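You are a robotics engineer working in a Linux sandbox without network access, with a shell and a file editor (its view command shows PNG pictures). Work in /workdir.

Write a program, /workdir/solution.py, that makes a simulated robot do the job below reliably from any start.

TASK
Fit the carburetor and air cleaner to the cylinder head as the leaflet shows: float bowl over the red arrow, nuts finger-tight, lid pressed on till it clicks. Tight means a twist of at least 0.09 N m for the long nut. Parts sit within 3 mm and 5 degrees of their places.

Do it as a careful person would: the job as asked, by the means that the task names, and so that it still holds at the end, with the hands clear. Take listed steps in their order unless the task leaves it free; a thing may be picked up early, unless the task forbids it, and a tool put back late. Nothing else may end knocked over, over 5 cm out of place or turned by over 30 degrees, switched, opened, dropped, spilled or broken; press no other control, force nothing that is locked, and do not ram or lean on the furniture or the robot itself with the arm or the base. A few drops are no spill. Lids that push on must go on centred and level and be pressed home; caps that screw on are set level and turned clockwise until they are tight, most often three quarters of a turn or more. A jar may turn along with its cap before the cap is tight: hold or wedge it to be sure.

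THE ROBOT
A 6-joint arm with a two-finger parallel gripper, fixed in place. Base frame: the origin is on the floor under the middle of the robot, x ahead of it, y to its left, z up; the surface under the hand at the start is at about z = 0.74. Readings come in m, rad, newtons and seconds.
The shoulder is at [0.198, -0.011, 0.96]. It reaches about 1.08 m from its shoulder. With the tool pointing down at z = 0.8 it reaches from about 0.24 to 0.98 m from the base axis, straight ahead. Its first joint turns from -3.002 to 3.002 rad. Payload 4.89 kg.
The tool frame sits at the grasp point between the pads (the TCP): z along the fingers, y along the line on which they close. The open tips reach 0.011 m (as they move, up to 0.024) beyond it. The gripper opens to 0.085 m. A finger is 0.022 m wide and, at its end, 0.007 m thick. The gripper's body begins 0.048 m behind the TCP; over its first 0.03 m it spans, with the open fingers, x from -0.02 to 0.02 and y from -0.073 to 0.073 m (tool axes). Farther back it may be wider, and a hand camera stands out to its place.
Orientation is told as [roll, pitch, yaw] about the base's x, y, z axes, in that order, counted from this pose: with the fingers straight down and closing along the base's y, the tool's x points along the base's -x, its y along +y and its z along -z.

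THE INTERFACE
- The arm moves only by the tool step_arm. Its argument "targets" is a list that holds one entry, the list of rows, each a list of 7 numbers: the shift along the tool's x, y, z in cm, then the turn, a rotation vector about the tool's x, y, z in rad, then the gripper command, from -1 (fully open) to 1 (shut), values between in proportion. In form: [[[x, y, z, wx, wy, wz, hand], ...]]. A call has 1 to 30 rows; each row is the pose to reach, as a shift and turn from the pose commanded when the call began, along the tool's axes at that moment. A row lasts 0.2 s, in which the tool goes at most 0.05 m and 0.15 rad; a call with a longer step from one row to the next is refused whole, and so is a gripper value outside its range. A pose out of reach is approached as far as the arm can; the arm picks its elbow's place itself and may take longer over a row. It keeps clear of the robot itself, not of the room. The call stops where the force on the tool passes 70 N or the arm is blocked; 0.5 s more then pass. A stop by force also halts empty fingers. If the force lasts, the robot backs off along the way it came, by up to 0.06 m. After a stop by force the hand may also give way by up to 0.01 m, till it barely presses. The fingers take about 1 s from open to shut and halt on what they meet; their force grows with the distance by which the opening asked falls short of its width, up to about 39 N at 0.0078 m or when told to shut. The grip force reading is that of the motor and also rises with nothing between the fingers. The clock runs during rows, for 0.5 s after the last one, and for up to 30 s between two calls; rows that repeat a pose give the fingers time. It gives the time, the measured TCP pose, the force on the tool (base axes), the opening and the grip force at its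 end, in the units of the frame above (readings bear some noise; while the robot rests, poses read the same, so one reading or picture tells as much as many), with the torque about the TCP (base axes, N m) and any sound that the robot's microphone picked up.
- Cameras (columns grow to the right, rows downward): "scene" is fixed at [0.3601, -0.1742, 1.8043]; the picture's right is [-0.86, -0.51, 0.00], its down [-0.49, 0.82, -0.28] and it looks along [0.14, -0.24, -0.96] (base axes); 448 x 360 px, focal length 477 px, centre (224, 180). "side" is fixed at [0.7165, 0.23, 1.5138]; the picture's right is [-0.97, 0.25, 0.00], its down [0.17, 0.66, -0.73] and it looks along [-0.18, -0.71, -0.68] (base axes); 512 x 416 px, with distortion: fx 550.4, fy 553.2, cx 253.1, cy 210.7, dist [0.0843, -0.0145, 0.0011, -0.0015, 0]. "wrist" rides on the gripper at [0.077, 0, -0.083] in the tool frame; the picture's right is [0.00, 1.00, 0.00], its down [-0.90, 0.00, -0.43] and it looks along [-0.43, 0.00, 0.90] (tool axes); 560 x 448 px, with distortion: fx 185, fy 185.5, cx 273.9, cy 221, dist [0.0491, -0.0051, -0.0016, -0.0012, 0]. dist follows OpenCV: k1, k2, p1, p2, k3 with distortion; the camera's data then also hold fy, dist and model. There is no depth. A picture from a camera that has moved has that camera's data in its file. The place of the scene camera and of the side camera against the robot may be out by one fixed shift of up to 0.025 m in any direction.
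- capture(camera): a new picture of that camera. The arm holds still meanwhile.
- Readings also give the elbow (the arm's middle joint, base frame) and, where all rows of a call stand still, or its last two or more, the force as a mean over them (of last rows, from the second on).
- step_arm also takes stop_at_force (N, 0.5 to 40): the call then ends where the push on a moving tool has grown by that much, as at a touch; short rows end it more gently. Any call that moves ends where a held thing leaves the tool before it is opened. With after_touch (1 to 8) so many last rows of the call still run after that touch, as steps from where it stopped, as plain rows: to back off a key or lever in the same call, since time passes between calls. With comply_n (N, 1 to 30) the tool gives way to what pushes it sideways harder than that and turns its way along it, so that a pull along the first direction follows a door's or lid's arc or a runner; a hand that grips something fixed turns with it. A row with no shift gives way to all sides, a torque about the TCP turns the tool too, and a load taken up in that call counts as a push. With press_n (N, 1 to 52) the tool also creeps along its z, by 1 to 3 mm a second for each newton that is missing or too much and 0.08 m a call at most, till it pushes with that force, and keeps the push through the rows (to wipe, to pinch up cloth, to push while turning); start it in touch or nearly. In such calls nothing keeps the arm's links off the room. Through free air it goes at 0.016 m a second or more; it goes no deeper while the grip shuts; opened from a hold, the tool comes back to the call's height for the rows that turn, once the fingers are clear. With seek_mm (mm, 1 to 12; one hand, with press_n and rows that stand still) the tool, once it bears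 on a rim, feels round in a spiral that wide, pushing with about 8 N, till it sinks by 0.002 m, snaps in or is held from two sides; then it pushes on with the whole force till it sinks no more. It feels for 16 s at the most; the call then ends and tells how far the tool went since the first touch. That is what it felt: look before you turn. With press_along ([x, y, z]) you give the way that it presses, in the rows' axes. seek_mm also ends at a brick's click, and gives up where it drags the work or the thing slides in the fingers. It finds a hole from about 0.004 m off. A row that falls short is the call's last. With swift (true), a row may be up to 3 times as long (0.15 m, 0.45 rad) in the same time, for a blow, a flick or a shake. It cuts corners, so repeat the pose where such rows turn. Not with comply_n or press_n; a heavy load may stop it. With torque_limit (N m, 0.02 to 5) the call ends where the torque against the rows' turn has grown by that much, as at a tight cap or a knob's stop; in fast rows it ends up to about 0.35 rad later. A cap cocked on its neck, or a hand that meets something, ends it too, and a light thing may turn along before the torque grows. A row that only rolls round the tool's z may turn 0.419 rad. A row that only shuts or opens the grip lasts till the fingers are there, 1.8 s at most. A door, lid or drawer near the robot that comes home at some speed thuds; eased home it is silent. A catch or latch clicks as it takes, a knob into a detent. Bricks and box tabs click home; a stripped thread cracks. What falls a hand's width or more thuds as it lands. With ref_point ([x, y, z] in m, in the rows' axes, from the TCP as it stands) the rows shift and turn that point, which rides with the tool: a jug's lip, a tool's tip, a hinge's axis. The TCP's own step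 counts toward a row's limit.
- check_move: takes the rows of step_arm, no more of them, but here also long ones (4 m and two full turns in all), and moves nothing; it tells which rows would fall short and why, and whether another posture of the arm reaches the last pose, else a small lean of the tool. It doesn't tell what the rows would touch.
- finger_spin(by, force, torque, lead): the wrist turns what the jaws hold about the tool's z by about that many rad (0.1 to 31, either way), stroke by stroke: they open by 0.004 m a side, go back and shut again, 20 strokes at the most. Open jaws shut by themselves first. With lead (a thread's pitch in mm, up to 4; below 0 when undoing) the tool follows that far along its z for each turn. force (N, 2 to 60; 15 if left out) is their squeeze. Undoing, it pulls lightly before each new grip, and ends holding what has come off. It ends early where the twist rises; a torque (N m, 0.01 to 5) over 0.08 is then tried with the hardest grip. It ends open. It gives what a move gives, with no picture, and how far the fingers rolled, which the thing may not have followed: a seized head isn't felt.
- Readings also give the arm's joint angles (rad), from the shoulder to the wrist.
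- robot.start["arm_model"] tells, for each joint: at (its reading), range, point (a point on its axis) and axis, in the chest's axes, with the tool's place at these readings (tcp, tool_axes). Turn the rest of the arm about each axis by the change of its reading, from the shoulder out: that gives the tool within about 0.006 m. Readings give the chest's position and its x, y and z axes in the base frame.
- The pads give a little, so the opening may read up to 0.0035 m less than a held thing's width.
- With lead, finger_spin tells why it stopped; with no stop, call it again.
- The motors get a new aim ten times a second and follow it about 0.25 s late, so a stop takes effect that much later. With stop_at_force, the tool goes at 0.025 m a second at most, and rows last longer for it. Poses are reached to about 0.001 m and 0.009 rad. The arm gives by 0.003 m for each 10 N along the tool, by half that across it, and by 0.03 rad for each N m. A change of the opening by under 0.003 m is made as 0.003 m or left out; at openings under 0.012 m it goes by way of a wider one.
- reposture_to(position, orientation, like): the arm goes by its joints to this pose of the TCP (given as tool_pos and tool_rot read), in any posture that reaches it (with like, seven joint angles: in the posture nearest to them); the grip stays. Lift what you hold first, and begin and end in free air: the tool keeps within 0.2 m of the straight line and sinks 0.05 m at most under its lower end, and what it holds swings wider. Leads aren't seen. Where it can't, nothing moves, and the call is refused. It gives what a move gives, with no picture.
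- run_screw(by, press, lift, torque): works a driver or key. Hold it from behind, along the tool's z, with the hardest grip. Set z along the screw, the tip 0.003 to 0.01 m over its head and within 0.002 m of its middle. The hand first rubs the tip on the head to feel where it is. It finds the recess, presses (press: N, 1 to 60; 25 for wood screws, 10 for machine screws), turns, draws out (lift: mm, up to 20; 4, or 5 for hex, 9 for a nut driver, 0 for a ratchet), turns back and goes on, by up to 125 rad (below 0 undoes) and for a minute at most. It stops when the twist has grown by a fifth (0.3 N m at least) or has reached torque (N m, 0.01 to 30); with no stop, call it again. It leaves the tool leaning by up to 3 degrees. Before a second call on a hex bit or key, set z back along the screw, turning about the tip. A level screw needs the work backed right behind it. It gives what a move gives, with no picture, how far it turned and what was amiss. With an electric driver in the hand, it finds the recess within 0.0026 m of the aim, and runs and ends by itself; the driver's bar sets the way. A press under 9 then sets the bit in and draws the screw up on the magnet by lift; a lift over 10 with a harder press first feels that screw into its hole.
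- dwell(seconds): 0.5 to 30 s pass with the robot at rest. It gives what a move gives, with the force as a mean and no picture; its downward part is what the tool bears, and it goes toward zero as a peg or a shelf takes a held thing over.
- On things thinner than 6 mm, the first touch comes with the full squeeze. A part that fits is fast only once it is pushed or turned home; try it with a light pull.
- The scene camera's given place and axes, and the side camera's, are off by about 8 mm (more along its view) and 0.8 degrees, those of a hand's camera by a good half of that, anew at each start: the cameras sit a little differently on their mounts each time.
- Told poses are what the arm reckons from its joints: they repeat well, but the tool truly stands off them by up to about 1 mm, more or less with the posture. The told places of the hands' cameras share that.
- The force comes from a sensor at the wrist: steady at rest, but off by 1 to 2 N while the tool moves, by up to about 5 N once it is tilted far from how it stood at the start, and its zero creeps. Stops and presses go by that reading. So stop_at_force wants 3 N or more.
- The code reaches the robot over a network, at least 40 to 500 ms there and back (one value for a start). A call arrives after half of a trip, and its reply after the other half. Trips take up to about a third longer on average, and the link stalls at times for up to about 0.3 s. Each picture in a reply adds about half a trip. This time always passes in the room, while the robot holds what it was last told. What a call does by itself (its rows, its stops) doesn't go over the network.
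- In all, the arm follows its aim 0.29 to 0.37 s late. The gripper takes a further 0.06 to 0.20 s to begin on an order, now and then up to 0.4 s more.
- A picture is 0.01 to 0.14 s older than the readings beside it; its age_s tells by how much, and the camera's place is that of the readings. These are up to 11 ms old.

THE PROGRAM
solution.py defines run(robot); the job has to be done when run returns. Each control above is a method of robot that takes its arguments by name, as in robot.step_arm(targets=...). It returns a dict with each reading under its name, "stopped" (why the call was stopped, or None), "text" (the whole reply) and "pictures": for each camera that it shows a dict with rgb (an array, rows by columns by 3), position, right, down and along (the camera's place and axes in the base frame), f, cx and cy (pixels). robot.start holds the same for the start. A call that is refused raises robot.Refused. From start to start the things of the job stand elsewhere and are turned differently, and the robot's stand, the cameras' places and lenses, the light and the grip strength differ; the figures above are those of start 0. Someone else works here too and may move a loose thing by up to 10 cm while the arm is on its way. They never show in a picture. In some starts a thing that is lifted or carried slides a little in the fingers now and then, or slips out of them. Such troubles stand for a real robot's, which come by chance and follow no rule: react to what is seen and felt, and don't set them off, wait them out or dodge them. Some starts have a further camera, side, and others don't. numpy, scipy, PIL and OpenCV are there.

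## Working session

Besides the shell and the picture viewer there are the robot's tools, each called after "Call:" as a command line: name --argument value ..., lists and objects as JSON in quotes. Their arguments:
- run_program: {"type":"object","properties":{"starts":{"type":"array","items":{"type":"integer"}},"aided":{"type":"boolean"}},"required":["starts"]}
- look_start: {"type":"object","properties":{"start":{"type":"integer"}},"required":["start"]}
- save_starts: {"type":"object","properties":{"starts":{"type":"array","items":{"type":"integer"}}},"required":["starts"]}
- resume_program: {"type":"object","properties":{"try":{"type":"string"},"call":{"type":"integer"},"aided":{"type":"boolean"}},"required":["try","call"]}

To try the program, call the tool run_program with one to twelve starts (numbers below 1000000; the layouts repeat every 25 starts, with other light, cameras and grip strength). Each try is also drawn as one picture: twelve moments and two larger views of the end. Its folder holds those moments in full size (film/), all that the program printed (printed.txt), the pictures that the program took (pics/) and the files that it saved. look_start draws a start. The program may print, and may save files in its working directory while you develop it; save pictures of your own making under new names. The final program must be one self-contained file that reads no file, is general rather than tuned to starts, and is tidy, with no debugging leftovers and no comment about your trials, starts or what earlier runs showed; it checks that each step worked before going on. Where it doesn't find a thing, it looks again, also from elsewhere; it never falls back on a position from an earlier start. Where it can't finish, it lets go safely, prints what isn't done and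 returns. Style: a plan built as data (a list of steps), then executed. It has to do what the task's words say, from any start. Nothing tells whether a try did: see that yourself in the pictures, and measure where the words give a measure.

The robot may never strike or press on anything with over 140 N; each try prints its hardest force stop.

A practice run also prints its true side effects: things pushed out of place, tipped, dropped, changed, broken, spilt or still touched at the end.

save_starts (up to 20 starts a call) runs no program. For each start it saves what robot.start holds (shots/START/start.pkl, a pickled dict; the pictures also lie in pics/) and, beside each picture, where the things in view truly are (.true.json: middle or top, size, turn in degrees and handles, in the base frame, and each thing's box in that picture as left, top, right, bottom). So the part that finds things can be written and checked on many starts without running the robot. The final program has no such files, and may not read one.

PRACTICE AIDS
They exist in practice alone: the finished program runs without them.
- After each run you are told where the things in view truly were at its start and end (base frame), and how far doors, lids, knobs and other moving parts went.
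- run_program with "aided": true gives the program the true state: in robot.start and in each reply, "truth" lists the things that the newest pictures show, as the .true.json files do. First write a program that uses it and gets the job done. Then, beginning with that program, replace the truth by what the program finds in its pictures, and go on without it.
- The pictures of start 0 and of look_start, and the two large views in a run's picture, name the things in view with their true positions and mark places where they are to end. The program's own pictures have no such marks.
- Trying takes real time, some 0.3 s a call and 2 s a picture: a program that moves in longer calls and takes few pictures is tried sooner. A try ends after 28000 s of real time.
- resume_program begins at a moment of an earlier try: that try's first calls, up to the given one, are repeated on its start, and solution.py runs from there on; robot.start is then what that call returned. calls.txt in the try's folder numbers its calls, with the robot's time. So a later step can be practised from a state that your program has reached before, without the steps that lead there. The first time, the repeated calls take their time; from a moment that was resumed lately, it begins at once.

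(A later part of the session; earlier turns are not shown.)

```bash
cd /workdir
mkdir -p src; cat > src/a_head.py <<'E'
"""Fits the carburetor and air cleaner to the cylinder head, in the order of the leaflet.

The hand camera is calibrated on the grain of the bench.  Edge models of the parts are then
found in its pictures.  PLAN lists the steps; each one looks at its part just before taking it,
measures it in the fingers, fits it, and checks the result.

Lengths are in metres, except in the part models, which are drawn in millimetres.  The frame of
a part has its origin in the middle of its underside, x along the two studs and the red arrow
toward -y.
"""
from dataclasses import dataclass, field

import cv2
import numpy as np
from scipy.optimize import least_squares
from scipy.spatial.transform import Rotation

MM = 0.001
BENCH_Z = 0.74
UP = np.array([0.0, 0.0, 1.0])
DOWN_AXES = np.diag([-1.0, 1.0, -1.0])      # the tool's axes at orientation [0, 0, 0]
CAMERA_IN_TOOL = np.array([0.077, 0.0, -0.083])


class Trouble(Exception):
    """A step did not work."""


# ---------------------------------------------------------------- geometry

def turn(vector):
    return Rotation.from_rotvec(vector).as_matrix()


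def turn_z(angle):
    return turn(UP * angle)


def turn_of(matrix):
    return Rotation.from_matrix(matrix).as_rotvec()


def heading(angle):
    return np.array([np.cos(angle), np.sin(angle), 0.0])


def bearing(vector):
    return float(np.arctan2(vector[1], vector[0]))


def wrap(angle, period=2 * np.pi):
    return (angle + period / 2) % period - period / 2


def unit(vectors):
    return vectors / np.maximum(np.linalg.norm(vectors, axis=-1, keepdims=True), 1e-12)


def at_height(point, z):
    return np.array([point[0], point[1], z])


def tool_axes(yaw, lean=0.0):
    """Fingers down, then leaned so that they point along the heading `yaw`, away from the camera."""
    return turn_z(yaw) @ turn([0.0, -lean, 0.0]) @ DOWN_AXES


@dataclass
class Pose:
    p: np.ndarray
    R: np.ndarray

    @staticmethod
    def flat(point, yaw):
        return Pose(np.array(point, float), turn_z(yaw))

    def __call__(self, points):
        return np.asarray(points) @ self.R.T + self.p

    def __matmul__(self, other):
        return Pose(self(other.p), self.R @ other.R)

    def inverse(self):
        return Pose(-self.R.T @ self.p, self.R.T)

    def shifted(self, by):
        return Pose(self.p + by, self.R)

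    @property
    def yaw(self):
        return bearing(self.R[:, 0])

    @property
    def tilt(self):
        return float(np.arccos(np.clip(self.R[2, 2], -1, 1)))


def tip_reach(opening):
    """How far the fingertips stand out beyond the TCP."""
    return float(np.interp(opening, [0.015, 0.03, 0.045, 0.06, 0.072, 0.085],
                           [0.0243, 0.0237, 0.0221, 0.0191, 0.0159, 0.0113]))


E
cat > src/b_view.py <<'E'
# ---------------------------------------------------------------- pictures

def hand_blocks(opening):
    """Corners of convex blocks that cover what the hand camera sees of the hand (tool frame)."""
    tip, gap = tip_reach(opening) / MM, opening / 2 / MM
    sections = [[(11.5, gap - 0.5, gap + 8, tip + 0.5), (11.5, gap - 0.5, gap + 14, tip - 38)],
                [(19.5, gap - 1, gap + 14, tip - 36), (19.5, 4, 22, -62)],
                [(14, gap + 6, gap + 27, tip - 36), (14, 45, 74, -70)],
                [(20, 0, 30, -47), (38, 0, 42, -72)], [(58, 0, 18, -50), (58, 0, 18, -60)]]
    for side in (-1, 1):
        for block in sections:
            yield MM * np.array([(x, side * y, z) for half, inner, outer, z in block
                                 for x in (-half, half if half < 50 else 0) for y in (inner, outer)])


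class View:
    """A picture with its camera.  `fix` is the camera's true offset from its told place."""

    def __init__(self, picture, fix=np.zeros(6), tool=None, opening=0.085):
        self.rgb = np.asarray(picture["rgb"])
        self.log = np.log(self.rgb.astype(np.float32) + 12)
        self.soft = cv2.GaussianBlur(np.sqrt(self.rgb.astype(np.float32) + 12) / 8, (0, 0), 0.6)
        left, _, right = np.linalg.svd(np.column_stack([picture[k] for k in ("right", "down", "along")]))
        self.told = Pose(np.array(picture["position"], float), left @ right)
        self.focal = np.array([picture["f"], picture.get("fy", picture["f"])])
        self.centre = np.array([picture["cx"], picture["cy"]]) - 0.5
        self.lens = np.array(picture.get("dist", np.zeros(5)), float)
        self.tool, self.opening = tool, opening
        self.correct(fix)

    def correct(self, fix):
        self.camera = self.told @ Pose(fix[:3], turn(fix[3:6]))
        self.free = np.zeros(self.rgb.shape[:2], np.uint8)
        self.free[3:-3, 3:-3] = 1
        if self.tool is not None:
            for block in hand_blocks(self.opening):
                share = np.linspace(0, 1, 8)[:, None, None, None]
                edges = (block[:, None] * share + block[None] * (1 - share)).reshape(-1, 3)
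                hull = cv2.convexHull(np.round(self.project(self.tool(edges))).astype(np.int32))
                cv2.fillConvexPoly(self.free, hull, 0)
            self.free = cv2.erode(self.free, np.ones((5, 5)))

    def bend(self, x, y):
        k1, k2, p1, p2, k3 = self.lens
        r2 = np.minimum(x * x + y * y, 5)
        gain = 1 + r2 * (k1 + r2 * (k2 + r2 * k3))
        return np.stack([x * gain + 2 * p1 * x * y + p2 * (r2 + 2 * x * x),
                         y * gain + p1 * (r2 + 2 * y * y) + 2 * p2 * x * y], -1)

    def project(self, points):
        local = (np.asarray(points) - self.camera.p) @ self.camera.R
        depth = np.maximum(local[..., 2], 1e-3)
        x, y = np.clip(local[..., 0] / depth, -9, 9), np.clip(local[..., 1] / depth, -9, 9)
        return self.bend(x, y) * self.focal + self.centre

    def on_plane(self, pixels, z):
        target = (np.asarray(pixels, float) - self.centre) / self.focal
        guess = target.copy()
        for _ in range(12):
            guess += target - self.bend(guess[..., 0], guess[..., 1])
        rays = np.concatenate([guess, np.ones_like(guess[..., :1])], -1) @ self.camera.R.T
        return self.camera.p + rays * (z - self.camera.p[2]) / rays[..., 2:]

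    @staticmethod
    def sample(image, pixels):
        grid = pixels.astype(np.float32).reshape(len(pixels), -1, 2)
        values = cv2.remap(image, grid[..., 0], grid[..., 1], cv2.INTER_LINEAR)
        return values.reshape(pixels.shape[:-1] + image.shape[2:])

    def sees(self, pixels):
        return self.sample(self.free, pixels) > 0


class Sheet:
    """A level grid of points, on which pictures are laid out as if seen from straight above."""

    def __init__(self, middle, half_x, half_y, step, yaw=0.0):
        self.frame, self.step = Pose.flat(at_height(middle, 0), yaw), step
        self.half = np.array([round(half_x / step), round(half_y / step)])
        self.cells = np.stack(np.meshgrid(*[np.arange(2 * n + 1) for n in self.half]), -1)

    def point(self, cells, z):
        flat = (np.asarray(cells) - self.half) * self.step
        return self.frame(np.concatenate([flat, np.full_like(flat[..., :1], z)], -1))

    def lay(self, view, z):
        """The picture's log colours on the plane at height z, and how sharply each cell is seen."""
        points = self.point(self.cells, z)
        pixels = view.project(points)
        seen = cv2.erode(view.sees(pixels).astype(np.uint8), np.ones((5, 5)))
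        drop = max(view.camera.p[2] - z, 0.0)
        sharpness = view.focal[0] * MM * drop / np.sum((points - view.camera.p) ** 2, -1)
        return view.sample(view.log, pixels), (seen * sharpness).astype(np.float32)


def grain_matches(views, sheet, z, levels):
    """Points of the bench's grain followed from each picture into each other one."""
    laid = []
    for view in views:
        colours, sharpness = sheet.lay(view, z)
        grey = colours.mean(-1)
        grain = cv2.GaussianBlur(grey, (0, 0), 1.0) - cv2.GaussianBlur(grey, (0, 0), 6.0)
        usable = cv2.erode((sharpness > 0.25).astype(np.uint8), np.ones((25, 25)))
        laid.append((np.clip(128 + 600 * grain, 0, 255).astype(np.uint8), usable))
    for i, (first, mask_i) in enumerate(laid):
        for j, (second, mask_j) in enumerate(laid[:i]):
            start = cv2.goodFeaturesToTrack(first, 120, 0.002, 20, mask=mask_i & mask_j, blockSize=9)
            if start is None:
                continue
            track = dict(winSize=(25, 25), maxLevel=levels)
            end, there, misfit = cv2.calcOpticalFlowPyrLK(first, second, start, None, **track)
            back, home, _ = cv2.calcOpticalFlowPyrLK(second, first, end, None, **track)
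            good = ((there & home > 0) & (misfit < 14) & (np.linalg.norm(back - start, axis=2) < 0.5)).ravel()
            if good.sum() > 3:
                rays = [views[k].camera.inverse()(sheet.point(cells[good, 0], z))
                        for k, cells in ((i, start), (j, end))]
                yield views[i], rays[0], views[j], rays[1]
                yield views[j], rays[1], views[i], rays[0]


def calibrate(views, middle):
    """The hand camera's offset and the bench's height that make all pictures of the bench agree."""
    sheet = Sheet(middle, 0.24, 0.24, 0.001)
    state = np.r_[np.zeros(6), BENCH_Z]
    for levels, scales in ((3, (3.0, 1.0, 0.3)), (0, (0.3,)), (0, (0.2,))):
        matches = list(grain_matches(views, sheet, state[6], levels))
        if sum(len(match[1]) for match in matches) < 200:
            raise Trouble("the hand camera could not be calibrated")

        def misfit(x):
            offset = Pose(x[:3], turn(x[3:6]))
            errors = [x[:3] / 0.02, x[3:6] / 0.05, [(x[6] - BENCH_Z) / 0.01]]
            for one, rays, other, seen in matches:
                camera = one.told @ offset
                rays = rays @ camera.R.T
                local = (other.told @ offset).inverse()(camera.p + rays * (x[6] - camera.p[2]) / rays[:, 2:])
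                errors.append(((local / local[:, 2:] - seen / seen[:, 2:])[:, :2] * other.focal).ravel())
            return np.concatenate(errors)

        for scale in scales:
            state = least_squares(misfit, state, loss="cauchy", f_scale=scale, x_scale=MM).x
        for view in views:
            view.correct(state[:6])
    return state[:6], state[6]


E
cat > dev/lib.py <<'E'
import glob,json,pickle,sys,time,os
src=''.join(open(f).read() for f in sorted(glob.glob('/workdir/src/*.py')))
exec(compile(src,'all','exec'))
np.set_printoptions(precision=4,suppress=True,linewidth=200)
def truth(s):
    T={}
    for c in ['scene','wrist','side']:
        for t in json.load(open(f'/workdir/shots/{s%25}/pics/000_{c}.true.json'))['things']:
            T[(t['name'],tuple(t['centre']))]=t
    return list(T.values())
def loadpic(fn):
    p=json.load(open(fn[:-4]+'.json')); p['rgb']=cv2.imread(fn)[...,::-1].copy(); return p
_d=pickle.load(open('/workdir/shots/0/start.pkl','rb'))
_M=View(_d['pictures']['wrist']).told
_m=_d['arm_model']
MOUNT=Pose(np.array(_d['tool_pos']),DOWN_AXES).inverse()@_M
def mkview(p,fix=np.zeros(6),opening=0.085):
    t=View(p).told@MOUNT.inverse()
    return View(p,fix,t,opening)
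def loadrun(d,cam='wrist'): return [loadpic(f) for f in sorted(glob.glob(d+f'/pics/*_{cam}.png'))]
def grid(ims,cols,fn='/workdir/v/a.png',gamma=0.75):
    ims=list(ims); H=max(i.shape[0] for i in ims); W=max(i.shape[1] for i in ims)
    ims=[np.pad(i,((0,H-i.shape[0]),(0,W-i.shape[1]),(0,0))) for i in ims]
    while len(ims)%cols: ims.append(ims[0]*0)
    M=np.vstack([np.hstack(ims[i:i+cols]) for i in range(0,len(ims),cols)])
    cv2.imwrite(fn,(255*(M/255.)**gamma).astype(np.uint8)[...,::-1])
E
cat > dev/t5.py <<'E'
exec(open('/workdir/dev/lib.py').read())
out={}; ims=[]
for s in range(100,112):
    P=loadrun(f'runs/008_start{s}')[1:]; V=[mkview(p) for p in P]
    sc=View(loadrun(f'runs/008_start{s}','scene')[-1]); c0=sc.on_plane(sc.centre,0.74)
    r=np.clip(np.hypot(*c0[:2]),.6,.72); mid=heading(bearing(c0))*(r-0.1)
    t=time.time(); f,z=calibrate([V[i] for i in (1,2,3,5,6,7,8)],mid); t=time.time()-t
    V=[mkview(p) for p in P]
    f2,z2=calibrate([V[i] for i in (1,2,3,5,6,7,8,10,11,14,15)],mid)
    print(s,(f*1000).round(1),round(z,4),'|',(f2*1000).round(1),round(z2,4),round(t,1))
    out[s]=(f2,z2,c0)
    v=mkview(P[2],f2); im=v.rgb.copy(); im[(v.free==0)&(cv2.dilate(v.free,np.ones((3,3)))>0)]=(0,255,0); ims.append(im[200:,60:500])
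pickle.dump(out,open('dev/cal.pkl','wb'))
L=pickle.load(open('runs/006_start16/log.pkl','rb'))
ims=ims[:4]
for i in (12,13,14,16):
    v=mkview(L[i]['pic'],np.array([-1.46,-2.26,3.25,-1.19,-7.5,-7.35])*1e-3,float(L[i]['name'][1:])); im=v.rgb.copy(); im[(v.free==0)&(cv2.dilate(v.free,np.ones((3,3)))>0)]=(0,255,0); ims.append(im[200:,60:500])
grid(ims,4)
print(MOUNT)
E
python3 dev/t5.py
```

```text
100 [-0.2  0.2  8.2  2.7 -9.9  2.1] 0.7405 | [-0.4  0.5  8.4  3.7 -9.4  2.6] 0.7403 1.0
101 [-3.3 -5.3  1.2  7.1 -0.8 -1.3] 0.7402 | [-3.3 -5.3  1.5  7.4 -1.  -0.8] 0.7401 1.0
102 [-2.8 -4.4 -0.6  0.  -1.3 -7.4] 0.7406 | [-2.7 -4.9 -1.  -1.3 -1.7 -6.9] 0.7406 0.9
103 [-5.8  0.  -5.  10.2  4.4 -2. ] 0.7402 | [-6.   0.3 -4.8 10.8  4.9 -2. ] 0.7402 0.9
104 [ 0.3 -1.3 13.4 -6.1  3.  -4.9] 0.7393 | [ 0.2 -1.1 13.3 -5.7  3.3 -5. ] 0.7394 1.0
105 [-0.5 -1.6  2.7 -6.  -1.1  7.6] 0.7404 | [-0.5 -1.8  2.9 -6.3 -1.   7.1] 0.7403 1.0
106 [ 0.4  3.5  0.3 -4.8  5.  -2. ] 0.7403 | [ 0.4  3.7  0.3 -4.2  4.9 -1.2] 0.7403 0.9
107 [ 0.   4.  -7.6  0.7  6.2  1.3] 0.7401 | [ 0.   4.  -7.6  0.8  6.3  1.2] 0.7401 0.9
108 [-0.2  6.2  1.3  1.7  6.   0.9] 0.7395 | [-0.4  6.4  1.2  2.2  6.5  0.6] 0.7396 1.0
109 [-0.5 -1.2 -3.4  0.1  0.9 -3. ] 0.7399 | [-0.8 -0.8 -2.9  1.4  1.6 -2.6] 0.7398 0.9
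110 [ 2.9 -2.2  4.8 12.3 -0.2 -7.4] 0.7396 | [ 3.  -2.2  4.7 11.9 -0.3 -6.3] 0.7397 1.0
111 [-2.9 -0.6 -0.4  0.7 -5.1 12.6] 0.7387 | [-3.  -0.4 -0.4  1.  -5.  13.2] 0.7387 0.9
Pose(p=array([ 0.0759, -0.0003, -0.0829]), R=array([[ 0.001 , -0.9026, -0.4306],
       [ 1.    ,  0.0006,  0.0011],
       [-0.0007, -0.4306,  0.9026]]))
```

View /workdir/v/a.png

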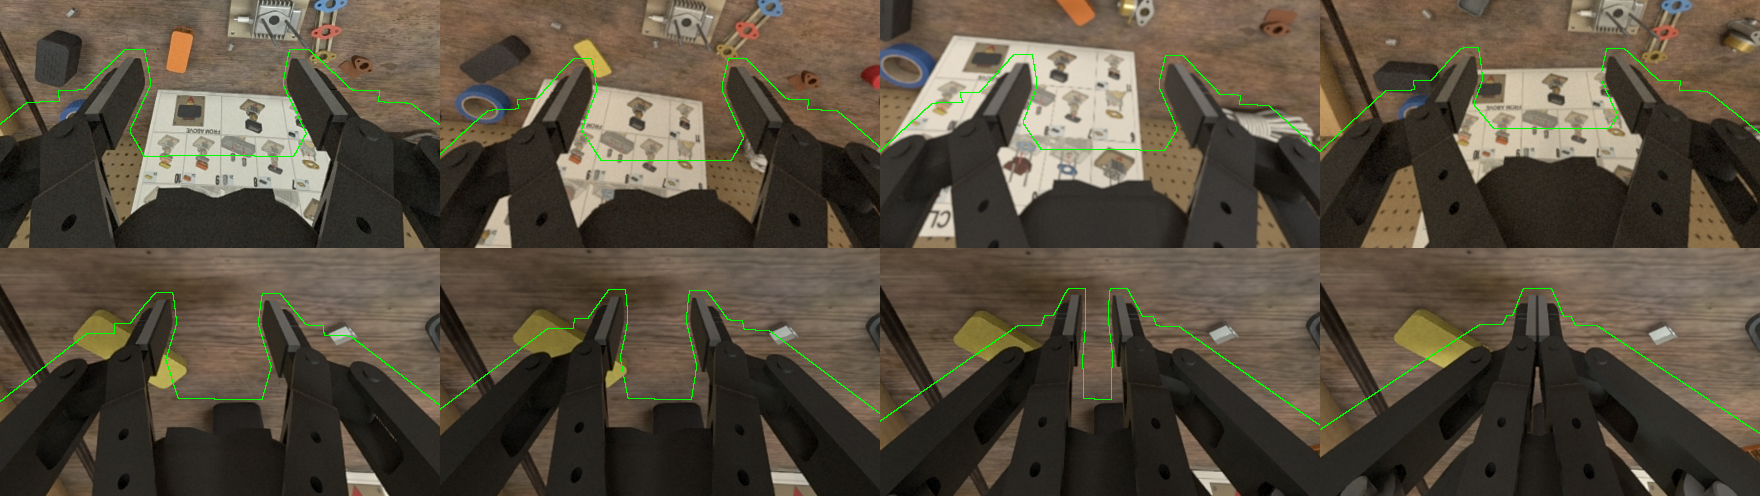

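```bash
cd /workdir; python3 - <<'E'
s=open('src/b_view.py').read()
old=s[s.index("    sections = ["):s.index("class View")]
new='''    sections = [[(11, gap, gap + 7.5, tip), (11, gap, gap + 14, tip - 38)],
                [(18, gap + 1, gap + 12, tip - 42), (19.5, 6, 22, -62)],
                [(14, gap + 6, gap + 24, tip - 44), (12, 45, 72, -75)],
                [(18, 0, 30, -50), (38, 0, 42, -85)]]
    for side in (-1, 1):
        for block in sections:
            yield MM * np.array([(x, side * y, z) for half, inner, outer, z in block
                                 for x in (-half, half) for y in (inner, outer)])


'''
open('src/b_view.py','w').write(s.replace(old,new))
E
cat > src/c_model.py <<'E'
# ---------------------------------------------------------------- edge models

class Edges:
    """Points on the edges of a thing, each with its direction and the normal of its wall.

    drop: where the wall faces the camera, the outline lies this much lower.
    face: the edge shows only while this direction faces the camera.
    girth: the point lies on the axis of a rod, whose outline is this far to the side.
    """

    def __init__(self, rows):
        self.rows = rows
        self.point, self.along, self.normal, self.face = (rows[:, i:i + 3] for i in (0, 3, 6, 9))
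        self.drop, self.girth = rows[:, 12], rows[:, 13]

    @staticmethod
    def of(point, along, normal=0.0, face=0.0, drop=0.0, girth=0.0):
        rows = np.zeros((len(point), 14))
        rows[:, :3], rows[:, 3:6], rows[:, 6:9], rows[:, 9:12] = point * MM, along, normal, face
        rows[:, 12], rows[:, 13] = drop * MM, girth * MM
        return Edges(rows)

    def __add__(self, other):
        return Edges(np.vstack([self.rows, other.rows]))

    def where(self, keep):
        return Edges(self.rows[keep(*(self.point / MM).T)])

    def seen_from(self, eye):
        """Points, directions and outward normals of the edges that show from `eye`."""
        toward = unit(eye - self.point)
        beside = unit(np.cross(self.along, toward)) * np.sign(self.girth)[:, None]
        facing = np.sum(self.normal * toward, 1) > 0
        points = self.point + beside * np.abs(self.girth)[:, None] - UP * (facing * self.drop)[:, None]
        shows = (np.sum(self.face * toward, 1) > 0.12) | ~self.face.any(1)
        return points[shows], self.along[shows], (self.normal + beside)[shows]


def outline(discs, z, drop=0.0, hole=False, foot=False, spacing=1.5):
    """The level outline round some discs (x, y, radius), of a hole, or of the foot of a wall."""
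    angles = np.linspace(0, 2 * np.pi, 361)
    rays = np.column_stack([np.cos(angles), np.sin(angles)])
    discs = np.array(discs, float)
    outermost = discs[np.argmax(rays @ discs[:, :2].T + discs[:, 2], 1)]
    ring = outermost[:, :2] + rays * outermost[:, 2:]
    ring[-1] = ring[0]
    run = np.r_[0, np.cumsum(np.linalg.norm(np.diff(ring, axis=0), axis=1))]
    marks = np.linspace(0, run[-1], 4 * max(3, round(run[-1] / spacing / 4)), endpoint=False)
    x, y, angle = (np.interp(marks, run, values) for values in (*ring.T, angles))
    normal = np.column_stack([np.cos(angle), np.sin(angle), 0 * x]) * (-1 if hole else 1)
    return Edges.of(np.column_stack([x, y, 0 * x + z]), np.cross(UP, normal), normal, normal * foot, drop)


def line(start, end, normal=0.0, face=0.0, girth=0.0, spacing=1.5):
    start, end = np.array(start, float), np.array(end, float)
    count = max(2, round(np.linalg.norm(end - start) / spacing))
    return Edges.of(np.linspace(start, end, count), unit(end - start), normal, face, girth=girth)


def rod(start, end, radius, spacing=1.5):
    return line(start, end, girth=radius, spacing=spacing) + line(start, end, girth=-radius, spacing=spacing)


def corners(length, width, radius, y=0.0):
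    return [(i * (length / 2 - radius), y + j * (width / 2 - radius), radius) for i in (-1, 1) for j in (-1, 1)]


STUD_X = 21.5
STUD_TIP_Z = 152.0
PORT_Z = 61.0


def diamond(margin=0.0):
    return [(0, 0, 16.5 + margin), (STUD_X, 0, 8 + margin), (-STUD_X, 0, 8 + margin)]


def holes(z, drop=0.0):
    return (outline([(0, 0, 10)], z, drop, hole=True)
            + outline([(STUD_X, 0, 3.65)], z, drop, hole=True, spacing=1.0)
            + outline([(-STUD_X, 0, 3.65)], z, drop, hole=True, spacing=1.0))


# Colours as (brightness, red over green, blue over green), in logs against the bench's own colour:
# the middle of the range and its half width.
COLOURS = {
    "blue": ((0.2, -0.6, 0.6), (0.8, 0.35, 0.35)),
    "red": ((0.0, 0.55, 0.0), (0.7, 0.3, 0.25)),
    "brass": ((0.3, -0.05, -0.45), (1.0, 0.15, 0.3)),
    "brown": ((-0.2, 0.25, 0.0), (0.7, 0.2, 0.2)),
    "metal": ((0.6, -0.15, 0.1), (0.7, 0.12, 0.15)),
    "grey": ((-0.05, -0.22, 0.18), (0.6, 0.12, 0.12)),
    "black": ((-0.7, -0.17, 0.13), (0.6, 0.12, 0.13)),
    "orange": ((0.2, 0.45, -0.45), (0.5, 0.25, 0.3)),
    "yellow": ((0.4, -0.07, -0.6), (0.5, 0.12, 0.3)),
    "beige": ((0.4, -0.08, -0.08), (0.5, 0.1, 0.13)),
    "paper": ((0.8, -0.13, 0.05), (0.5, 0.1, 0.15)),
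}


def spots(colour, z, *places):
    return colour, MM * np.array([(x, y, z) for x, y in places])


@dataclass(eq=False)
class Model:
    name: str
    top: Edges                  # one level face, for finding the thing
    more: list                  # further edges, for fitting it
    colours: list
    bulk: list                  # upright prisms (length, width, y, height) that hold it
    symmetric: bool = True      # the same after half a turn
    rest: float = 0.0           # height of its underside over the bench at the start
    edges: Edges = field(init=False)

    def __post_init__(self):
        self.edges = sum(self.more, self.top)

    @property
    def height(self):
        return max(prism[3] for prism in self.bulk) * MM


ON_DIAMOND = [(x * i, y * j) for x, y in ((14, 3), (10, 9), (0, 13.5)) for i in (-1, 1) for j in (-1, 1)]
ON_OBLONG = [(x, y) for x in (-45, -33, 33, 45) for y in (-14, 0, 14)] + [(0, 16), (0, -16)]


def flat_part(name, colour, thickness, margin):
    return Model(name, outline(diamond(margin), thickness, thickness) + holes(thickness, thickness), [],
                 [spots(colour, thickness, *ON_DIAMOND)], [(59 + 2 * margin, 33 + 2 * margin, 0, thickness)],
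                 rest=0.014)


def oblong_part(name, colour, length, width, radius, height):
    shape = corners(length, width, radius)
    return Model(name, outline(shape, height, spacing=2.5), [outline(shape, 0, foot=True, spacing=2.5)],
                 [spots(colour, height, *ON_OBLONG)], [(length, width, 0, height)])


PORT_GASKET = flat_part("port gasket", "blue", 1.5, 1.0)
CARB_GASKET = flat_part("carburetor gasket", "red", 1.5, 1.0)
SPACER = flat_part("spacer plate", "brass", 4.0, 0.0)
INSULATOR = Model(
    "insulator block", outline(diamond(), 14) + holes(14),
    [outline(diamond(), 0, foot=True).where(lambda x, y, z: y < 5),
     outline(corners(60, 28, 5, y=26.5), 2, 2).where(lambda x, y, z: y > 22)],
    [spots("brown", 14, *ON_DIAMOND), spots("brown", 2, (-20, 32), (0, 33), (20, 32))],
    [(59, 33, 0, 14), (60, 28, 26.5, 2)], symmetric=False)
CARBURETOR = Model(
    "carburetor", outline(diamond(), 52) + holes(52), [],
    [spots("metal", 52, *ON_DIAMOND), spots("brass", 44, (-6, -34), (0, -31), (6, -34), (0, -37))],
    [(66, 52, 0, 52), (42, 34, -32, 47)], symmetric=False)
BASE = Model(
    "air cleaner base", outline(corners(124, 60, 14), 3, 3, spacing=2.5) + holes(2.5, 2.5), [],
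    [spots("grey", 3, *ON_OBLONG)], [(124, 60, 0, 12)])
FILTER = oblong_part("pleated filter", "orange", 109, 45, 8, 28)
FOAM = oblong_part("foam pad", "yellow", 108, 44, 8, 9)
LID = oblong_part("air cleaner lid", "black", 124, 60, 14, 43)
HEAD = Model(
    "cylinder head",
    outline(corners(154, 142, 0.5, y=-4.3), 18, spacing=4)
    + outline([(0, -72.5, 0.1), (-18.5, -46.3, 0.1), (18.5, -46.3, 0.1)], 18), [],
    [spots("red", 18, (0, -60), (-6, -53), (6, -53)),
     spots("beige", 18, (-40, -62), (40, -62), (-55, -45), (55, -45), (-55, 60), (55, 60))],
    [(154, 142, -4, 18), (132, 82, 6, PORT_Z), (50, 8, 0, STUD_TIP_Z)], symmetric=False)
LEAFLET = Model(
    "leaflet", line((-210, 0, 0), (210, 0, 0), normal=(0, -1, 0), spacing=4),
    [line((x, 2, 4), (x, 67, 132), normal=(np.sign(x), 0, 0), spacing=4) for x in (-210, 210)],
    [("paper", MM * np.array([(x, y, 2 * y) for x in (-195, -120, 0, 30, 195) for y in (5, 20)]))],
    [(420, 193, 96, 0)], symmetric=False)


E
cat > src/d_find.py <<'E'
# ---------------------------------------------------------------- finding and fitting

def tint(log_colours):
    red, green, blue = np.moveaxis(log_colours, -1, 0)
    return np.stack([(red + green + blue) / 3, red - green, blue - green], -1)


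def bench_colour(views, middle, z):
    sheet = Sheet(middle, 0.2, 0.3, 0.004, bearing(middle))
    laid = [sheet.lay(view, z) for view in views]
    return np.median(np.concatenate([tint(colours[sharp > 0]) for colours, sharp in laid]), 0)


def colours_at(points, views, bench):
    """The median tint of each point that is in view."""
    seen = np.full((len(views), len(points), 3), np.nan)
    for row, view in zip(seen, views):
        pixels = view.project(points)
        row[view.sees(pixels)] = (tint(view.sample(view.log, pixels)) - bench)[view.sees(pixels)]
    return np.nanmedian(seen[:, np.isfinite(seen[..., 0]).any(0)], 0) if np.isfinite(seen).any() else seen[0, :0]


def colour_match(model, pose, views, bench):
    """From 0 to 1: how well the pictures show the model's colours at this pose."""
    marks = []
    for name, points in model.colours:
        seen = colours_at(pose(points), views, bench)
        middle, spread = COLOURS[name]
        if len(seen):
            marks.append(np.mean(1 / (1 + np.sum(((seen - middle) / spread) ** 4, 1))))
    return float(np.prod(marks) ** (1 / len(marks))) if marks else 0.0


def edge_field(views, sheet, z):
    """Edge directions (as doubled angles) on the plane at height z, averaged over the pictures."""
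    total, weight = 0.0, 0.0
    for view in views:
        colours, sharpness = sheet.lay(view, z)
        colours = cv2.GaussianBlur(tint(colours) * np.float32([1, 1.5, 1.5]), (0, 0), 0.7)
        slope = cv2.Sobel(colours, -1, 1, 0, scale=1 / 8) + 1j * cv2.Sobel(colours, -1, 0, 1, scale=1 / 8)
        total = total + sharpness ** 2 * np.sum(slope ** 2, -1) / (np.sum(np.abs(slope) ** 2, -1) + 0.04 ** 2)
        weight = weight + sharpness ** 2
    return total / (weight + 0.02)


def peaks(score, count, apart):
    """The cells (column, row) of the highest local maxima."""
    rows, columns = np.nonzero((score >= cv2.dilate(score, np.ones((apart, apart)))) & (score > 0))
    order = np.argsort(-score[rows, columns])[:count]
    return np.column_stack([columns[order], rows[order]])


def search(model, views, sheet, z, bench, count=25):
    """Poses on the sheet, with the underside at height z, that look like the model: (score, pose)."""
    edges = edge_field(views, sheet, z + np.median(model.top.point[:, 2]))
    planes = [cv2.GaussianBlur(part.astype(np.float32), (0, 0), 0.7) for part in (edges.real, edges.imag)]
    span = np.linalg.norm(model.top.point[:, :2], axis=1).max() / sheet.step
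    half = int(span) + 2
    mirrored = np.allclose(model.top.point[:, :2].mean(0), 0, atol=MM)
    sweep = np.pi if mirrored else 2 * np.pi
    angles = np.linspace(0, sweep, int(sweep * span / 1.8) + 1, endpoint=False)
    best, best_angle = np.zeros((2,) + edges.shape, np.float32)
    for angle in angles:
        cells = np.round(model.top.point @ turn_z(angle).T / sheet.step).astype(int) + half
        doubled = 2 * (np.arctan2(model.top.normal[:, 1], model.top.normal[:, 0]) + angle)
        score = 0
        for plane, weights in zip(planes, (np.cos(doubled), np.sin(doubled))):
            kernel = np.zeros((2 * half + 1, 2 * half + 1), np.float32)
            np.add.at(kernel, (cells[:, 1], cells[:, 0]), weights / len(weights))
            score = score + cv2.filter2D(plane, -1, kernel, borderType=cv2.BORDER_CONSTANT)
        best_angle[score > best] = angle
        best = np.maximum(best, score)
    found = []
    for column, row in peaks(best, count, 9):
        for flip in (0.0, np.pi) if mirrored and not model.symmetric else (0.0,):
            pose = Pose.flat(sheet.point([column, row], z), sheet.frame.yaw + best_angle[row, column] + flip)
            found.append((float(best[row, column]) * (0.1 + 0.9 * colour_match(model, pose, views, bench)), pose))
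    return sorted(found, key=lambda entry: -entry[0])


def nearest_edges(edges, pose, view, reach):
    """For each edge point in view: where the picture shows an edge within `reach` pixels, and how clearly."""
    points, along, outward = edges.seen_from(pose.inverse()(view.camera.p))
    pixels = view.project(pose(points))
    across = unit(view.project(pose(points + along * 1e-4)) - pixels)[:, ::-1] * [1, -1]
    across *= np.where(np.sum(across * (view.project(pose(points + outward * 1e-4)) - pixels), 1) < 0, -1, 1)[:, None]
    offsets = np.arange(-reach - 1, reach + 1.01, 0.5)
    path = pixels[:, None] + across[:, None] * offsets[:, None]
    sideways = across[:, None, ::-1] * [0.7, -0.7]
    profile = sum(view.sample(view.soft, path + k * sideways) for k in (-1, 0, 1)) / 3
    slope = np.linalg.norm(profile[:, 2:] - profile[:, :-2], axis=2)
    before, here, after = slope[:, :-2], slope[:, 1:-1], slope[:, 2:]
    merit = here / (here + 0.1) * ((here >= before) & (here > after)) / (1 + (offsets[2:-2] / reach) ** 2)
    pick = np.arange(len(points)), merit.argmax(1)
    bow = np.minimum(before[pick] - 2 * here[pick] + after[pick], -1e-6)
    shift = offsets[2:-2][pick[1]] + np.clip(0.25 * (before[pick] - after[pick]) / bow, -0.25, 0.25)
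    clarity = (merit[pick] > 0) * here[pick] ** 2 / (here[pick] ** 2 + 0.04 ** 2)
    shown = view.sees(pixels)
    return points[shown], (pixels + across * shift[:, None])[shown], across[shown], clarity[shown]


def fit(edges, guess, views, slack, reaches=(4, 3, 2, 1.5, 1.5)):
    """Lays the edges on the pictures.  slack: how far (x, y, z, three turns) the guess may be off.

    Gives the pose and the share of the edge points that lie on an edge of the pictures.
    """
    def posed(x):
        return Pose(guess.p + x[:3], turn(x[3:6]) @ guess.R)

    slack = np.r_[slack, 0.3]           # the last unknown is how much blur widens the thing, in pixels
    state, share = np.zeros(7), 0.0
    for reach in reaches:
        found = [(view, *nearest_edges(edges, posed(state), view, reach)) for view in views]
        clarity = np.concatenate([entry[4] for entry in found])
        if len(clarity) < 20:
            return guess, 0.0

        def gaps(x):
            pose = posed(x)
            return np.concatenate([np.sum((view.project(pose(points)) - pixels) * across, 1) + x[6]
                                   for view, points, pixels, across, _ in found])

        for _ in range(3):
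            gap = gaps(state)
            nudges = np.diag([1e-5] * 7)
            slopes = np.column_stack([gaps(state + nudge) - gap for nudge in nudges]) / 1e-5 * slack
            weight = clarity / (1 + (gap / (0.3 * reach)) ** 2) ** 2
            state += slack * np.linalg.solve(slopes.T @ (slopes * weight[:, None]) + np.eye(7),
                                             -slopes.T @ (gap * weight) - state / slack)
        share = float(np.mean(clarity * (np.abs(gaps(state)) < 0.8)))
    return posed(state), share


LYING = np.array([0.01, 0.01, 0.0005, 0.002, 0.002, 0.2])       # slack of a thing that rests on something level


E
cat > dev/t6.py <<'E'
exec(open('/workdir/dev/lib.py').read())
cal=pickle.load(open('dev/cal.pkl','rb'))
MODELS=[HEAD,LEAFLET,PORT_GASKET,CARB_GASKET,SPACER,INSULATOR,CARBURETOR,BASE,FILTER,FOAM,LID]
OFFS={'insulator block':(0,12),'carburetor':(2.5,-11.2)}
def truepose(s,m):
    for t in truth(s):
        if t['name']==m.name:
            yaw=np.radians(t['yaw']); o=OFFS.get(m.name,(0,0))
            return Pose.flat(at_height(t['centre'],0.74+m.rest)-turn_z(yaw)@[o[0]*MM,o[1]*MM,0],yaw)
def data(s,idx=range(17)):
    P=loadrun(f'runs/008_start{s}')[1:]; f,z,c0=cal[s]; V=[mkview(P[i],f) for i in idx]
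    return V,z,c0,bench_colour(V[:5],c0,z)
if __name__=='__main__':
    C={}
    for s in range(100,112):
        V,z,c0,b=data(s); print(s,b.round(2))
        for m in MODELS[2:]:
            p=truepose(s,m)
            for k,(n,pts) in enumerate(m.colours):
                for v in V:
                    c=colours_at(p(pts),[v],b)
                    if len(c)>2 and np.linalg.norm((v.camera.p-p.p)[:2])<0.3: C.setdefault((m.name,n,k),[]).append(np.median(c,0))
    for k,v in C.items(): print(k,len(v),np.percentile(v,[2,50,98],axis=0).T.round(2).tolist())
E
python3 dev/t6.py
```

```text
100 [ 4.57  0.15 -0.18]
101 [ 4.39  0.24 -0.26]
102 [ 4.55  0.2  -0.22]
103 [ 4.38  0.23 -0.26]
104 [ 4.41  0.2  -0.25]
105 [ 4.37  0.2  -0.21]
106 [ 4.55  0.18 -0.21]
107 [ 4.67  0.15 -0.2 ]
108 [ 4.53  0.25 -0.27]
109 [ 4.38  0.25 -0.3 ]
110 [ 4.35  0.26 -0.27]
111 [ 4.27  0.22 -0.28]
('port gasket', 'blue', 0) 79 [[-0.14, 0.35, 0.48], [-0.61, -0.55, -0.51], [0.47, 0.5, 0.53]]
('carburetor gasket', 'red', 0) 69 [[-0.2, 0.15, 0.28], [0.52, 0.6, 0.65], [-0.04, -0.01, 0.0]]
('spacer plate', 'brass', 0) 53 [[0.0, 0.2, 0.7], [-0.05, -0.01, 0.01], [-0.47, -0.38, -0.31]]
('insulator block', 'brown', 0) 49 [[-0.25, -0.07, 0.3], [0.02, 0.19, 0.26], [-0.17, -0.07, 0.08]]
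('insulator block', 'brown', 1) 47 [[-0.34, -0.08, 0.33], [0.02, 0.22, 0.3], [-0.22, -0.08, 0.09]]
('carburetor', 'metal', 0) 45 [[0.14, 0.47, 0.87], [-0.18, -0.17, -0.15], [0.09, 0.12, 0.16]]
('carburetor', 'brass', 1) 43 [[0.01, 0.25, 0.79], [-0.11, -0.01, 0.02], [-0.49, -0.42, -0.15]]
('air cleaner base', 'grey', 0) 115 [[-0.11, 0.13, 0.43], [-0.2, -0.18, -0.17], [0.15, 0.17, 0.18]]
('pleated filter', 'orange', 0) 77 [[-0.05, 0.2, 0.35], [0.41, 0.45, 0.48], [-0.63, -0.54, -0.45]]
('foam pad', 'yellow', 0) 87 [[0.16, 0.43, 0.59], [-0.07, -0.05, -0.03], [-0.67, -0.65, -0.62]]
('air cleaner lid', 'black', 0) 55 [[-0.71, -0.53, -0.02], [-0.17, -0.15, -0.14], [0.12, 0.15, 0.17]]
```

```bash
cd /workdir && ls && ls dev src runs
```

```text
dev
pics
runs
shots
solution.py
src
start0
v
dev:
base.py
cal.pkl
cam.py
e1.py
e2.py
e3.py
e4.py
e5.py
lib.py
mont.py
show.py
t1.py
t2.py
t3.py
t4.py
t5.py
t6.py
tab.py
tab2.py
v1.py

runs:
002_start1
004_start16
005_start16
006_start16
007_start16
008_start100
008_start101
008_start102
008_start103
008_start104
008_start105
008_start106
008_start107
008_start108
008_start109
008_start110
008_start111

src:
a_head.py
b_view.py
c_model.py
d_find.py
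```

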